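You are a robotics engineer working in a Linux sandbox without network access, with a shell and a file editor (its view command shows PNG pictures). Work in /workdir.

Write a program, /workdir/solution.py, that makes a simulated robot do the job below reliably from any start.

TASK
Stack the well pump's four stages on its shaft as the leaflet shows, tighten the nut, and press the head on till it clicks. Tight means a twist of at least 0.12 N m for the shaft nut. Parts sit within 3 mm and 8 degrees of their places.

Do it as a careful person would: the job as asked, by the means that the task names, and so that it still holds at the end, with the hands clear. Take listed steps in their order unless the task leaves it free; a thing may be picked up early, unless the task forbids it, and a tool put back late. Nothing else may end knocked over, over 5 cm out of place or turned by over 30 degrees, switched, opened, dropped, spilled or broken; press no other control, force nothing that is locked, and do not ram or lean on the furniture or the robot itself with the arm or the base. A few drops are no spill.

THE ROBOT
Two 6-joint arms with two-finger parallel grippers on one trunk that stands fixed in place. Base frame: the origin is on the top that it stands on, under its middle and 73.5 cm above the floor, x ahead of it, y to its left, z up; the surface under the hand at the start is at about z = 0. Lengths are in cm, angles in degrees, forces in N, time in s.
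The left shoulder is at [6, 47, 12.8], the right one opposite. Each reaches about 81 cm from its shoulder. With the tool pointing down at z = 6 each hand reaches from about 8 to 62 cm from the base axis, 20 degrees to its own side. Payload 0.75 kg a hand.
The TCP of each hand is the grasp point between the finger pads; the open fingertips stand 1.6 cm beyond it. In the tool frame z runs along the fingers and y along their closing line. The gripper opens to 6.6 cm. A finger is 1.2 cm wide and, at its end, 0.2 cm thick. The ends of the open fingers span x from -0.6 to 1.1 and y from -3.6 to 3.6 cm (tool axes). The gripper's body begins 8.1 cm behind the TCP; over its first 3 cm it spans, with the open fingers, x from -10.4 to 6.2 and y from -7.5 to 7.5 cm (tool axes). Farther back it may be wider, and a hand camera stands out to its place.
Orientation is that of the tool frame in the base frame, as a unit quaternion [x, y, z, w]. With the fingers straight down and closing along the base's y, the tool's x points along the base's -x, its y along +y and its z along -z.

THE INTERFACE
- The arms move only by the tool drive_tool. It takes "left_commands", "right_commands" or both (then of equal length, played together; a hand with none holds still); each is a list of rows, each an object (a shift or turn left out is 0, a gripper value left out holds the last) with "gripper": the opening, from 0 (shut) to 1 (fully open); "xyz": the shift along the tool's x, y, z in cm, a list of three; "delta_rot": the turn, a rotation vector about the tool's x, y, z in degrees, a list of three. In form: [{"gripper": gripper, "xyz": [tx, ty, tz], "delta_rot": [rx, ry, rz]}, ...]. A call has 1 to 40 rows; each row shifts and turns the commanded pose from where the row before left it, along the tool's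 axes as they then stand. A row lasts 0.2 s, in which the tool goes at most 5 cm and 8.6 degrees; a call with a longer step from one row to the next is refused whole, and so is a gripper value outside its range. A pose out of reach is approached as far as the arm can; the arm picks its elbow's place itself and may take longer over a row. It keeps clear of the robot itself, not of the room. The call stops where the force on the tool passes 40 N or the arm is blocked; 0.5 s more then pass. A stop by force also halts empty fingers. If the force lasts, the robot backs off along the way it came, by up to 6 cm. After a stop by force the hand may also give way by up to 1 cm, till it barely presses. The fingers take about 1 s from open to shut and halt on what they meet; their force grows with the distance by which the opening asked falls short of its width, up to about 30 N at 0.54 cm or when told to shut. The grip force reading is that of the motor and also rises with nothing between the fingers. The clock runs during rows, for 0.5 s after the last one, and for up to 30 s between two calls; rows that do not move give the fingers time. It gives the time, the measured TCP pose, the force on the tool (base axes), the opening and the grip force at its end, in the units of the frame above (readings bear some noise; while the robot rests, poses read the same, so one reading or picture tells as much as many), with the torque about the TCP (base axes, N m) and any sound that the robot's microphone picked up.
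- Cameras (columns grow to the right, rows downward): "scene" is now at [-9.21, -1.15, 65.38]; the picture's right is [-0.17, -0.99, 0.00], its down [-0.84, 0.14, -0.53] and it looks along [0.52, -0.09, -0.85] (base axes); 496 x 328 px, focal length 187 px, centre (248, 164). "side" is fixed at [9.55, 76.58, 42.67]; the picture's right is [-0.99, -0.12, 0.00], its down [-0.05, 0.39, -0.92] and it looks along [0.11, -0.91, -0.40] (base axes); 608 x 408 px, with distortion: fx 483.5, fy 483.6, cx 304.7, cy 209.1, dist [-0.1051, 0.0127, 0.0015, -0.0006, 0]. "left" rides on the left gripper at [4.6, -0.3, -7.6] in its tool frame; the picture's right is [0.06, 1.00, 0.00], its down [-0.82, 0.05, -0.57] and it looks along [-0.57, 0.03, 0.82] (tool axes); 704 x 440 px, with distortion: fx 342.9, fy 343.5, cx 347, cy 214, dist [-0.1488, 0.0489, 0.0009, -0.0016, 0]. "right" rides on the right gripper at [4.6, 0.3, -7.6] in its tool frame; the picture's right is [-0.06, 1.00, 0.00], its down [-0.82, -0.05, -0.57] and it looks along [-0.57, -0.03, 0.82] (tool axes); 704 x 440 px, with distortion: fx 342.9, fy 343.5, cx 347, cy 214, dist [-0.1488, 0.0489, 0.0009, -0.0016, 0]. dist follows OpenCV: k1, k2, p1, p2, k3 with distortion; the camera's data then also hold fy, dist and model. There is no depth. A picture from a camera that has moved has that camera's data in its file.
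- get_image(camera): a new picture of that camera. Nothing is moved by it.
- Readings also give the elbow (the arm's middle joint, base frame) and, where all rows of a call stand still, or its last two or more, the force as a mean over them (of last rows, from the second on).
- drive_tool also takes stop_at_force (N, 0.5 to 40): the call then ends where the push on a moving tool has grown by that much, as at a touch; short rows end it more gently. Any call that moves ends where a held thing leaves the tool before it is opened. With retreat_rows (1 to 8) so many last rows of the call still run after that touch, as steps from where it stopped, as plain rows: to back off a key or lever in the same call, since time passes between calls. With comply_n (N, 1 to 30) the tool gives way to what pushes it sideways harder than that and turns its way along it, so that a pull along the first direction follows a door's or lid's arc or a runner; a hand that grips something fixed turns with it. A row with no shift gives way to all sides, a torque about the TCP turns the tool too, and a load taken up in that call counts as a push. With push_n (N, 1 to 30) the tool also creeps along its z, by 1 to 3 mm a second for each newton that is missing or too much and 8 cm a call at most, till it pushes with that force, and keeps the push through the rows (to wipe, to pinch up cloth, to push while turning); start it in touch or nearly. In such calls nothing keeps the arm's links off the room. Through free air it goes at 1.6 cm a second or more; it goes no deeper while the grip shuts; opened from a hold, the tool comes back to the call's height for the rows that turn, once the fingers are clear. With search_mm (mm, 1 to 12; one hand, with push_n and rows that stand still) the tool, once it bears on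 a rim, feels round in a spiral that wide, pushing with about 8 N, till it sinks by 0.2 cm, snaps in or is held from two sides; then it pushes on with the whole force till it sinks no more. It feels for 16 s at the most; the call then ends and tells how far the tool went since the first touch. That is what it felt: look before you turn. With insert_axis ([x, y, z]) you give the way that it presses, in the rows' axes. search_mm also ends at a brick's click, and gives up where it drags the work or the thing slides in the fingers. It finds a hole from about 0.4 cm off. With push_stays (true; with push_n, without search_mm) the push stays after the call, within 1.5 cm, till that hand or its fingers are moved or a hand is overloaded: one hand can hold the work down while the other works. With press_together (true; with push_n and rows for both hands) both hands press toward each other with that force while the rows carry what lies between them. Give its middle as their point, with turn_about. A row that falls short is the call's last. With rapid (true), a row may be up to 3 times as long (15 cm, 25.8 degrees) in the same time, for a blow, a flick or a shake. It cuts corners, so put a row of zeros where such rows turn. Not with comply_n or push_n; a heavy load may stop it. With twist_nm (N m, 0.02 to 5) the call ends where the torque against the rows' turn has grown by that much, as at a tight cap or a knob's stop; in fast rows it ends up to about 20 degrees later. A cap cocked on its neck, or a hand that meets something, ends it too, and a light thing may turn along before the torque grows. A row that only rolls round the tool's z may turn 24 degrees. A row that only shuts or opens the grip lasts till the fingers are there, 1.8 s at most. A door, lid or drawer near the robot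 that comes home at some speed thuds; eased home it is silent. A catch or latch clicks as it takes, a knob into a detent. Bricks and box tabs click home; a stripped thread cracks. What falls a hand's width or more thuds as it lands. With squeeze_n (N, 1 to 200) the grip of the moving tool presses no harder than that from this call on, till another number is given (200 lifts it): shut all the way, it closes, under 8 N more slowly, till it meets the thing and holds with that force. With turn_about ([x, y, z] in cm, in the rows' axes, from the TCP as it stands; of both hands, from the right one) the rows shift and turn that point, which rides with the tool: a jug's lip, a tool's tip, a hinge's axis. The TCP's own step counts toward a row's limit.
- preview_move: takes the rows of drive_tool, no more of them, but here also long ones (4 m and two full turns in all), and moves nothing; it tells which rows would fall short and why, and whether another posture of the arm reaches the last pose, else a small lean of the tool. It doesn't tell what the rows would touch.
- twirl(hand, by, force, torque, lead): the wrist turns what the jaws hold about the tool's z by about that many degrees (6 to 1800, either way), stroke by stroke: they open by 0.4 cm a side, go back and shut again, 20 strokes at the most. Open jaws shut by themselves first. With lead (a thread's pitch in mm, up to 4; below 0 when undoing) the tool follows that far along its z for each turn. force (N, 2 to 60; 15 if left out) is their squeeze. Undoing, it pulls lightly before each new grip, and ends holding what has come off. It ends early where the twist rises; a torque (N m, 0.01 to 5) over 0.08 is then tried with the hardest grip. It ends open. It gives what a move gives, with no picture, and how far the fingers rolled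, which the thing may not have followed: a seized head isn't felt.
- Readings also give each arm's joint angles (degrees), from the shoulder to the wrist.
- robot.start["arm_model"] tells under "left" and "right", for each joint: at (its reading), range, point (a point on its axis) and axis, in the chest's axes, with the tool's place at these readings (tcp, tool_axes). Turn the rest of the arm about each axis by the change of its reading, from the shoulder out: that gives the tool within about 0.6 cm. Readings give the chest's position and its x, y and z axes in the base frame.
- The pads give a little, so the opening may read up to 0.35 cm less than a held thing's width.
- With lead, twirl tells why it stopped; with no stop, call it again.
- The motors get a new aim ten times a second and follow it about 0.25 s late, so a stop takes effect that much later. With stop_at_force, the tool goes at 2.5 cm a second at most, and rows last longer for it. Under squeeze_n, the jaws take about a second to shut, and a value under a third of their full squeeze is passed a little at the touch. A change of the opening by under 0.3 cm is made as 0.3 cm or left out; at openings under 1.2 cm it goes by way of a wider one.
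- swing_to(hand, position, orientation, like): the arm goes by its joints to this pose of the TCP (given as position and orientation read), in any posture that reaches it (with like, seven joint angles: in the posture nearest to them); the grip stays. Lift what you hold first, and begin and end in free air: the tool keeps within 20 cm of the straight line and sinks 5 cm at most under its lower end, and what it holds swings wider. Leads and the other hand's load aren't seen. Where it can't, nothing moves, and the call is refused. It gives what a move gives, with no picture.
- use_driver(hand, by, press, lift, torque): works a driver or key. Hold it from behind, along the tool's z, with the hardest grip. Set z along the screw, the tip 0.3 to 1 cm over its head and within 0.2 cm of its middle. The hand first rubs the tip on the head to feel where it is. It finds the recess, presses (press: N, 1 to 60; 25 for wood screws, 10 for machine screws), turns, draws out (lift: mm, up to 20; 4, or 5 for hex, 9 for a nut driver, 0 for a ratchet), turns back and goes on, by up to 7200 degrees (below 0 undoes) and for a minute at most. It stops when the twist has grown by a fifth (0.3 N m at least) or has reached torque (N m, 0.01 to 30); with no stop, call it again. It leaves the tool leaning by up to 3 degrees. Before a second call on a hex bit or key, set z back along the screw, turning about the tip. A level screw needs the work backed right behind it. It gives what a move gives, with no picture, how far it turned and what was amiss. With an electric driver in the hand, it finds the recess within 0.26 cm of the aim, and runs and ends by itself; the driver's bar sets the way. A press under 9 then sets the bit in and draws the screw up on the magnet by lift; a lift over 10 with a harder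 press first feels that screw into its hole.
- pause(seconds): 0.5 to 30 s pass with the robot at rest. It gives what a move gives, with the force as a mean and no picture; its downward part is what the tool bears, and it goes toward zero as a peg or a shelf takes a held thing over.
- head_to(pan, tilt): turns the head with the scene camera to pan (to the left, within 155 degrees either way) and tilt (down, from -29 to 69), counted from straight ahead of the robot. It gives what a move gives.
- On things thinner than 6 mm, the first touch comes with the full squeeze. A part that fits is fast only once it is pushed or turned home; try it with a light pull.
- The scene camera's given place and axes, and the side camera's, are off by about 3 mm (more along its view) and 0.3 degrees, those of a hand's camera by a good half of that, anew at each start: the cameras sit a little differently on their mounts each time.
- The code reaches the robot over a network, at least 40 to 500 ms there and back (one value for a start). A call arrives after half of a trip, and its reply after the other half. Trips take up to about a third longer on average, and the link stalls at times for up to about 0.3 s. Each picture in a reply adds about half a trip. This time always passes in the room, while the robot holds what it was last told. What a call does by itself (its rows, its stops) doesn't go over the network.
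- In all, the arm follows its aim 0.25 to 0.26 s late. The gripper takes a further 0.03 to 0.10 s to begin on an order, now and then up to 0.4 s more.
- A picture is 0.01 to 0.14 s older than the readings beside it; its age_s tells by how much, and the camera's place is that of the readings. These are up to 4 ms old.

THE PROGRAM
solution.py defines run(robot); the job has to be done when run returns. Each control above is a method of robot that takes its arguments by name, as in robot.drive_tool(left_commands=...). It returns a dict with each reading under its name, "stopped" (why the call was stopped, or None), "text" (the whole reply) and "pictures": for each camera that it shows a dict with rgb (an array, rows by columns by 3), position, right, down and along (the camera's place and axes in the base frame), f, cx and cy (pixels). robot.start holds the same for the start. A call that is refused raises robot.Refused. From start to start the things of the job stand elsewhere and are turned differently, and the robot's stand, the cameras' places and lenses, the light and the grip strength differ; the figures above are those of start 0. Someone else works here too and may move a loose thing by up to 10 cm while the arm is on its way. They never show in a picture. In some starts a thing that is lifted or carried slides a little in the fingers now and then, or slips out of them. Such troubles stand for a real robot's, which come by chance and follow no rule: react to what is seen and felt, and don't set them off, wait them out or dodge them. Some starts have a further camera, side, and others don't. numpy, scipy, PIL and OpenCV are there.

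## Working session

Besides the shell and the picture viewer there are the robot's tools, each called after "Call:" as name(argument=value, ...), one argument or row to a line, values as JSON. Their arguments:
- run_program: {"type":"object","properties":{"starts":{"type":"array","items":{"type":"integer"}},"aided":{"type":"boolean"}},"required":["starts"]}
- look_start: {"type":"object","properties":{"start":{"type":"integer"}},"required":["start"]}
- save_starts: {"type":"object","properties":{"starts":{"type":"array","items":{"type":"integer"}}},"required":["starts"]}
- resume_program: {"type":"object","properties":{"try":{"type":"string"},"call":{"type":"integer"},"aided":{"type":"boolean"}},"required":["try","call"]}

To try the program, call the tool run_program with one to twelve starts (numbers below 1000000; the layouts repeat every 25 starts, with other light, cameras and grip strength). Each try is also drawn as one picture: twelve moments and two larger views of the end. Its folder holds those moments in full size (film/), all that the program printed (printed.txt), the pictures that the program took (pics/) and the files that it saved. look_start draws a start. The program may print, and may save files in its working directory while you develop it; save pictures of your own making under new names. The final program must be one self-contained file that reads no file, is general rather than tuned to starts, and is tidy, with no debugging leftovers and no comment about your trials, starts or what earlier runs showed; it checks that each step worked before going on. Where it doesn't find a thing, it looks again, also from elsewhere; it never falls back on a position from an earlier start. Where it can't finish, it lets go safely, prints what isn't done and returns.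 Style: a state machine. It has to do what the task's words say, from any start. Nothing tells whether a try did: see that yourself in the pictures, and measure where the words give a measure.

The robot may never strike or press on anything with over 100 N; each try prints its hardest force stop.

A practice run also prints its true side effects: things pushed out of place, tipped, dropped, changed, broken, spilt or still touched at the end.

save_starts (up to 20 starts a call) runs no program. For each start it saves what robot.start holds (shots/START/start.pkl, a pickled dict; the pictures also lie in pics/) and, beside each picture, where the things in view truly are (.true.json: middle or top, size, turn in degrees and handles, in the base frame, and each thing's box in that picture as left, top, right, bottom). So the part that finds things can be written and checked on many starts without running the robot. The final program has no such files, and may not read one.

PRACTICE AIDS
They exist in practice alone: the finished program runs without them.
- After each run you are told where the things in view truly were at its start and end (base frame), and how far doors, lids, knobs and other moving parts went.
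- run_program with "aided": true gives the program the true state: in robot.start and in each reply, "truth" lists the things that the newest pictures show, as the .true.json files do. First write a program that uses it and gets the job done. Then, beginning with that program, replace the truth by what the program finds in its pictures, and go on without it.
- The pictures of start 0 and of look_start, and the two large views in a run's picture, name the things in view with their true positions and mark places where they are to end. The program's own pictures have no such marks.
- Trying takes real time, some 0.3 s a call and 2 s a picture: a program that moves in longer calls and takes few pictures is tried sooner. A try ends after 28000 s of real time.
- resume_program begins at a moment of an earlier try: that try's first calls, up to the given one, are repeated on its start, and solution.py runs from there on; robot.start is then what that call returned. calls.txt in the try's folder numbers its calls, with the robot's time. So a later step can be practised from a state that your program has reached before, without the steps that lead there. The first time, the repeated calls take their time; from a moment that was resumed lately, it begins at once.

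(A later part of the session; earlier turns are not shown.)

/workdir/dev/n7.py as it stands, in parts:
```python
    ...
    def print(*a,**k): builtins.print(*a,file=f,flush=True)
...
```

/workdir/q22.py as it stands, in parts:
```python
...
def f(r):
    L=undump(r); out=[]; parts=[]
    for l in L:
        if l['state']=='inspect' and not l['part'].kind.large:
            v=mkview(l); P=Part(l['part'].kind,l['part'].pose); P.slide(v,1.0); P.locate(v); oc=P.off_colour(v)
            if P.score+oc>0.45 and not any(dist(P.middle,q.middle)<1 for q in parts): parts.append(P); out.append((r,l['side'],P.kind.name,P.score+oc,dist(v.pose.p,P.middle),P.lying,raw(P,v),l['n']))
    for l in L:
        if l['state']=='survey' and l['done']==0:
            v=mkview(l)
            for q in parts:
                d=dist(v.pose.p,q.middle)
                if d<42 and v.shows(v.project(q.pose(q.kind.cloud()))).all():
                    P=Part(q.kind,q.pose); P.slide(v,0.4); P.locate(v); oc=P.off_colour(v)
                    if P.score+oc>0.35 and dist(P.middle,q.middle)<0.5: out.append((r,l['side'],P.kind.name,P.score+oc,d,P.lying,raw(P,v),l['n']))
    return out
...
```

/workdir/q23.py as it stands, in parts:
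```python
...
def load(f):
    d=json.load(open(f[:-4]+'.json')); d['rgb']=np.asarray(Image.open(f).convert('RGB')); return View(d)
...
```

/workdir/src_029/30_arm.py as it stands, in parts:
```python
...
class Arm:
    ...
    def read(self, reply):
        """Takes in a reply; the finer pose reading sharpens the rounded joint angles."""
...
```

```bash
cd /workdir && cat > q25.py <<'E'
import re,glob,numpy as np
for f in sorted(glob.glob('runs/02[349]_*/log.txt')):
    t=open(f).read().split('\n')
    for i,l in enumerate(t):
        if 'hang_washer 14' in l and l.startswith('['):
            g=[]
            for m in t[i+1:]:
                if not m.startswith('    g'): break
                g.append([float(x) for x in re.search(r'\[(.*)\]',m).group(1).split()])
            h=t[i-1]; yaw=float(re.search(r'yaw (\S+)',h).group(1)); g=np.array(g)
            print(f[5:17],re.sub(r'mid \[.*?\]','',h[10:]),'| n',len(g)//2,'end',g[-1],'stall z',g[1::2,2][:-1].round(2).tolist()[:3])
E
python3 q25.py | cut -c1-200
```

```text
024_start101 left  yaw -60 lean 0.8 sc 0.59 tooltilt 37 axis [0. 0. 0.] pad [ 0.12 -0.   -0.21] | n 5 end [-0.11  0.1  17.47] stall z [18.26, 18.16, 17.97]
024_start103 left  yaw -45 lean 2.0 sc 0.66 tooltilt 33 axis [ 0.   -0.05  0.  ] pad [ 0.16 -0.06 -0.21] | n 5 end [ 0.03 -0.19 18.17] stall z [18.33, 18.28, 18.26]
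024_start103 left  yaw -45 lean 16.5 sc 0.38 tooltilt 49 axis [0. 0. 0.] pad [ 0.21 -0.07 -0.07] | n 1 end [-6.000e-02  1.000e-02  1.747e+01] stall z []
024_start107 left  yaw -45 lean 1.2 sc 0.60 tooltilt 33 axis [ 0.01 -0.01  0.  ] pad [-0.05  0.02 -0.27] | n 1 end [1.000e-02 6.000e-02 1.754e+01] stall z []
024_start109 left  yaw -60 lean 0.3 sc 0.59 tooltilt 32 axis [-0.09  0.06  0.  ] pad [ 0.28 -0.   -0.19] | n 1 end [ 0.02  0.03 17.36] stall z []
024_start110 left  yaw -30 lean 4.1 sc 0.58 tooltilt 20 axis [0.01 0.01 0.  ] pad [-0.02  0.01 -0.18] | n 1 end [-1.000e-02  5.000e-02  1.737e+01] stall z []
024_start111 left  yaw -29 lean 0.5 sc 0.63 tooltilt 16 axis [0.07 0.01 0.  ] pad [ 0.04 -0.01 -0.21] | n 3 end [ 0.04  0.02 17.37] stall z [18.15, 18.33]
024_start114 right  yaw -0 lean 3.6 sc 0.51 tooltilt 40 axis [-0.   -0.01  0.  ] pad [0.4  0.36 0.07] | n 1 end [ 0.04  0.07 17.38] stall z []
024_start116 left  yaw -29 lean 4.1 sc 0.66 tooltilt 18 axis [ 0.03 -0.08  0.  ] pad [ 0.15 -0.09 -0.25] | n 3 end [ 0.06  0.02 17.43] stall z [18.26, 18.23]
024_start120 left  yaw -45 lean 1.2 sc 0.58 tooltilt 33 axis [0. 0. 0.] pad [ 0.2  -0.05 -0.2 ] | n 1 end [ 0.02  0.05 17.52] stall z []
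024_start122 right  yaw -0 lean 1.0 sc 0.65 tooltilt 36 axis [ 0.01 -0.04  0.  ] pad [0.17 0.18 0.05] | n 1 end [ 1.000e-02 -2.000e-02  1.731e+01] stall z []
024_start123 left  yaw -59 lean 1.5 sc 0.58 tooltilt 30 axis [ 0.06 -0.04  0.  ] pad [ 0.13 -0.   -0.19] | n 1 end [-0.08  0.06 17.53] stall z []
029_start202 left  yaw -44 lean 0.8 sc 0.59 tooltilt 32 axis [-0.05  0.02  0.  ] pad [ 0.08 -0.02 -0.27] | n 1 end [-1.000e-02  7.000e-02  1.751e+01] stall z []
029_start204 left  yaw -45 lean 3.0 sc 0.65 tooltilt 19 axis [0. 0. 0.] pad [ 0.14 -0.04 -0.16] | n 1 end [-0.06  0.06 17.38] stall z []
029_start205 left  yaw -44 lean 1.7 sc 0.63 tooltilt 33 axis [ 0.05 -0.04  0.  ] pad [ 0.09  0.   -0.35] | n 5 end [-0.03 -0.09 18.42] stall z [18.44, 18.45, 18.45]
029_start205 left  yaw -44 lean 1.0 sc 0.59 tooltilt 33 axis [ 0.01 -0.05  0.  ] pad [ 0.09  0.01 -0.35] | n 4 end [-0.11  0.16 17.63] stall z [18.45, 18.44, 18.45]
029_start212 left  yaw -45 lean 2.3 sc 0.72 tooltilt 17 axis [0. 0. 0.] pad [-0.06  0.01 -0.38] | n 1 end [-1.000e-02  4.000e-02  1.752e+01] stall z []
029_start213 left  yaw -44 lean 3.7 sc 0.57 tooltilt 12 axis [-0.01 -0.02  0.  ] pad [ 0.23 -0.05 -0.37] | n 4 end [-0.11  0.08 17.4 ] stall z [18.38, 18.38, 18.4]
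029_start215 left  yaw -45 lean 3.4 sc 0.62 tooltilt 19 axis [0. 0. 0.] pad [ 0.2  -0.06 -0.15] | n 1 end [ 0.07  0.09 17.62] stall z []
029_start217 left  yaw -46 lean 0.8 sc 0.63 tooltilt 32 axis [ 0.09 -0.04  0.  ] pad [ 0.05 -0.03 -0.29] | n 1 end [-0.08  0.15 17.54] stall z []
029_start219 left  yaw -44 lean 2.7 sc 0.71 tooltilt 13 axis [-0.06 -0.02  0.  ] pad [ 0.12 -0.03 -0.22] | n 1 end [-0.03  0.05 17.34] stall z []
029_start221 left  yaw -59 lean 1.1 sc 0.61 tooltilt 33 axis [ 0.06 -0.01  0.  ] pad [ 0.2  -0.   -0.16] | n 3 end [-0.09  0.08 17.56] stall z [18.24, 18.22]
029_start222 left  yaw 105 lean 10.4 sc 0.52 tooltilt 55 axis [0. 0. 0.] pad [-0.37 -0.1   0.05] | n 5 end [-0.08  0.11 17.54] stall z [18.16, 18.16, 18.12]
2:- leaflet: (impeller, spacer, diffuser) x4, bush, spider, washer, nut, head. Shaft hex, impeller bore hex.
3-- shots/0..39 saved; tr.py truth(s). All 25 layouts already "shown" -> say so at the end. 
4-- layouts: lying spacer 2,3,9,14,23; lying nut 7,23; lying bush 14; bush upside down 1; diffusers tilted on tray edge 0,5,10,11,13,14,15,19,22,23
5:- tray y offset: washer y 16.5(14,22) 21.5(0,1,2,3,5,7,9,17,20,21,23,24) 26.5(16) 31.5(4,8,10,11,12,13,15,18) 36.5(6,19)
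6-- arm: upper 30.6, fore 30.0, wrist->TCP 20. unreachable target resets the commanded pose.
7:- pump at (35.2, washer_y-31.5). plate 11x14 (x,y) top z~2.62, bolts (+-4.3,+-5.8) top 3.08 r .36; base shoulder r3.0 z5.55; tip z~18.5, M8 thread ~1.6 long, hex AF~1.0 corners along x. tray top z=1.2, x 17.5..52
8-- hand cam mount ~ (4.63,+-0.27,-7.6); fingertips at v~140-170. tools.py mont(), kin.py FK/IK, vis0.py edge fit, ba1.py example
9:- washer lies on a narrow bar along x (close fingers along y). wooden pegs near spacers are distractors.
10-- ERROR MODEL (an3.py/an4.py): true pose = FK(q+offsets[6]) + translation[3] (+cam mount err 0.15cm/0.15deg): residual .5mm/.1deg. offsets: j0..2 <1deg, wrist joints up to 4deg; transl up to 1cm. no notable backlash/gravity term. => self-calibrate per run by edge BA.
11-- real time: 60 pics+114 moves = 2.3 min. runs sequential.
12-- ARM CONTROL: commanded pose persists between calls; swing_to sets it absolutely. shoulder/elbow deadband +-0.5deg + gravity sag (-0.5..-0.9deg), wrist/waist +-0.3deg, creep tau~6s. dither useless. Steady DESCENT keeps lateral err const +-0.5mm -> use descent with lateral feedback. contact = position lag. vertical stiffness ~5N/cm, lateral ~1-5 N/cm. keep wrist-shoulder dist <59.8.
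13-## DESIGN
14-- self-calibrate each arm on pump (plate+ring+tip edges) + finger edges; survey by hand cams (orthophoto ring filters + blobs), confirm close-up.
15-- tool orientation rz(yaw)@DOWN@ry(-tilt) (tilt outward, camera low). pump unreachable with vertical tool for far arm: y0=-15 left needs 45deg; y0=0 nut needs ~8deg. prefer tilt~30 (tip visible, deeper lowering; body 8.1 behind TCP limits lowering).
--
17:- at hover: one picture: fit held part + pump; descend w/ feedback; impeller hex yaw +-5deg; capture radius imp 2mm, spacer 3, washer/nut 1mm.
18-- lying small parts: grip across diameter at +45 tilt, rotate about closing axis, stand on tray, re-pick. head: align hex like leaflet (corners along x), press till click. nut: twirl(lead 1.25) target ~0.25Nm.
19-- FINGERS (tool frame, y rel. to half opening): tip edge (0.757,0,1.6)-(-0.138,0,1.6) => centre x=+0.31; inner face toes in 5.8deg; cam mount err ~1.5mm -> fit finger edges (0.07px).
20-- source now in src/*.py, ./build.sh [dev file] concatenates into solution.py
21-- [ctx2] pump geometry refit (ba2.py): plate edge z2.09, bolts 2.52, shoulder 4.99, tip z18.0 r.31, thread r.39, hex top 16.2. calibrate WITHOUT tip first (highlight traps). z translation ~-0.3 typical. ALOHA2 gains kp=[43,265,227,10.4,37,10.4] Nm/rad match the stiffness seen.
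22-- gripper shape (tool frame): rail x-3.3..3,y+-7.5,z-11.3..-7.9; hand cam x3..6.2,y+-.9,z-9.5..-7.3; old cam x-11.5..-5.7,y+-2.6,z-14.8..-10; fingers x+-2.7 at z-5.5, 2.2 thick. leaflet foot x~54.6, +-20 wide, lean 35deg.
23-- lying parts: grip across diameter, place DIRECTLY on shaft with tool rolled (generic planner, either end up).
--
```

```bash
cd /workdir && sed -i "s/ and not l\['part'\].kind.large:/:/" q22.py && OMP_NUM_THREADS=1 python3 q22.py; cat > q21.py <<'E'
import pickle,numpy as np,collections
COL={r:ref for r,ref,_ in pickle.load(open('col.pkl','rb'))}
R=pickle.load(open('col2.pkl','rb'))
D=collections.defaultdict(list)
for r,side,k,sc,d,ly,c,n in R:
        p=COL[r][side][1]; g=p.mean()/p
        red,green,blue=np.log(c*g+0.04).T; s=red-blue; vivid=np.argsort(s)[-64:]
        D[k,d>22].append([s[vivid].mean(),(red-1.5*green+.5*blue)[vivid].mean(),np.percentile(green,75)])
np.set_printoptions(precision=2,suppress=True,linewidth=200)
for k,v in sorted(D.items()):
    v=np.array(v); print(k,len(v),*np.percentile(v,[0,3,15,50,97,100],axis=0).T)
E
python3 q21.py
```

```text
('bush', False) 34 [0.82 0.94 1.04 1.13 1.52 1.54] [-0.01  0.01  0.02  0.11  0.18  0.18] [-1.59 -1.55 -1.45 -1.34 -0.49 -0.47]
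('bush', True) 97 [0.45 0.54 0.7  0.91 1.31 1.6 ] [-0.02 -0.01  0.01  0.08  0.13  0.14] [-1.41 -1.32 -1.22 -0.99 -0.55 -0.45]
('diffuser', False) 138 [0.02 0.03 0.04 0.06 0.1  0.11] [-0.01 -0.    0.01  0.01  0.02  0.03] [-1.34 -1.29 -1.21 -1.01 -0.75 -0.67]
('diffuser', True) 277 [0.02 0.03 0.04 0.06 0.1  0.11] [-0.   -0.    0.01  0.01  0.03  0.03] [-1.18 -1.07 -0.97 -0.83 -0.63 -0.57]
('head', False) 29 [1.02 1.07 1.26 1.38 1.58 1.61] [-0.17 -0.16 -0.13 -0.11 -0.08 -0.07] [-1.44 -1.44 -1.4  -1.31 -0.84 -0.82]
('head', True) 43 [0.9  0.98 1.09 1.27 1.5  1.54] [-0.16 -0.16 -0.14 -0.11 -0.07 -0.05] [-1.5  -1.43 -1.36 -1.22 -0.65 -0.29]
('impeller', False) 125 [0.28 0.3  0.31 0.32 0.36 0.37] [-0.03 -0.02 -0.01 -0.01  0.    0.  ] [-0.59 -0.52 -0.46 -0.4  -0.3  -0.29]
('impeller', True) 895 [0.08 0.16 0.23 0.28 0.33 0.35] [-0.08 -0.03 -0.02 -0.01  0.01  0.07] [-0.52 -0.43 -0.37 -0.28 -0.18 -0.14]
('nut', False) 35 [0.49 1.   1.04 1.35 1.45 1.5 ] [-0.17 -0.17 -0.09 -0.06 -0.03 -0.02] [-1.55 -1.55 -1.34 -1.13 -0.42 -0.09]
('nut', True) 78 [0.43 0.47 0.83 1.12 1.41 1.47] [-0.15 -0.13 -0.1  -0.08 -0.    0.01] [-1.31 -1.2  -1.09 -0.83 -0.15 -0.01]
('spacer', False) 172 [0.12 0.2  0.45 0.58 0.7  0.83] [-0.05  0.01  0.04  0.05  0.07  0.09] [-1.48 -1.36 -1.26 -1.07 -0.77 -0.68]
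('spacer', True) 776 [0.11 0.2  0.44 0.52 0.6  0.66] [-0.05  0.02  0.04  0.05  0.07  0.09] [-1.38 -1.26 -1.16 -0.98 -0.71 -0.5 ]
('spider', False) 28 [0.27 0.28 0.3  0.31 0.35 0.36] [0.02 0.03 0.03 0.04 0.05 0.06] [-1.4  -1.39 -1.36 -1.22 -0.83 -0.64]
('spider', True) 110 [0.18 0.25 0.27 0.29 0.33 0.35] [0.03 0.03 0.04 0.04 0.06 0.06] [-1.28 -1.24 -1.18 -1.06 -0.71 -0.42]
('washer', False) 27 [0.32 0.35 0.4  0.42 0.44 0.45] [0.05 0.05 0.05 0.06 0.07 0.07] [-1.18 -1.15 -1.08 -0.98 -0.58 -0.31]
('washer', True) 185 [0.04 0.16 0.24 0.34 0.41 0.43] [0.01 0.04 0.05 0.06 0.08 0.09] [-0.95 -0.89 -0.82 -0.65 -0.17 -0.12]
```

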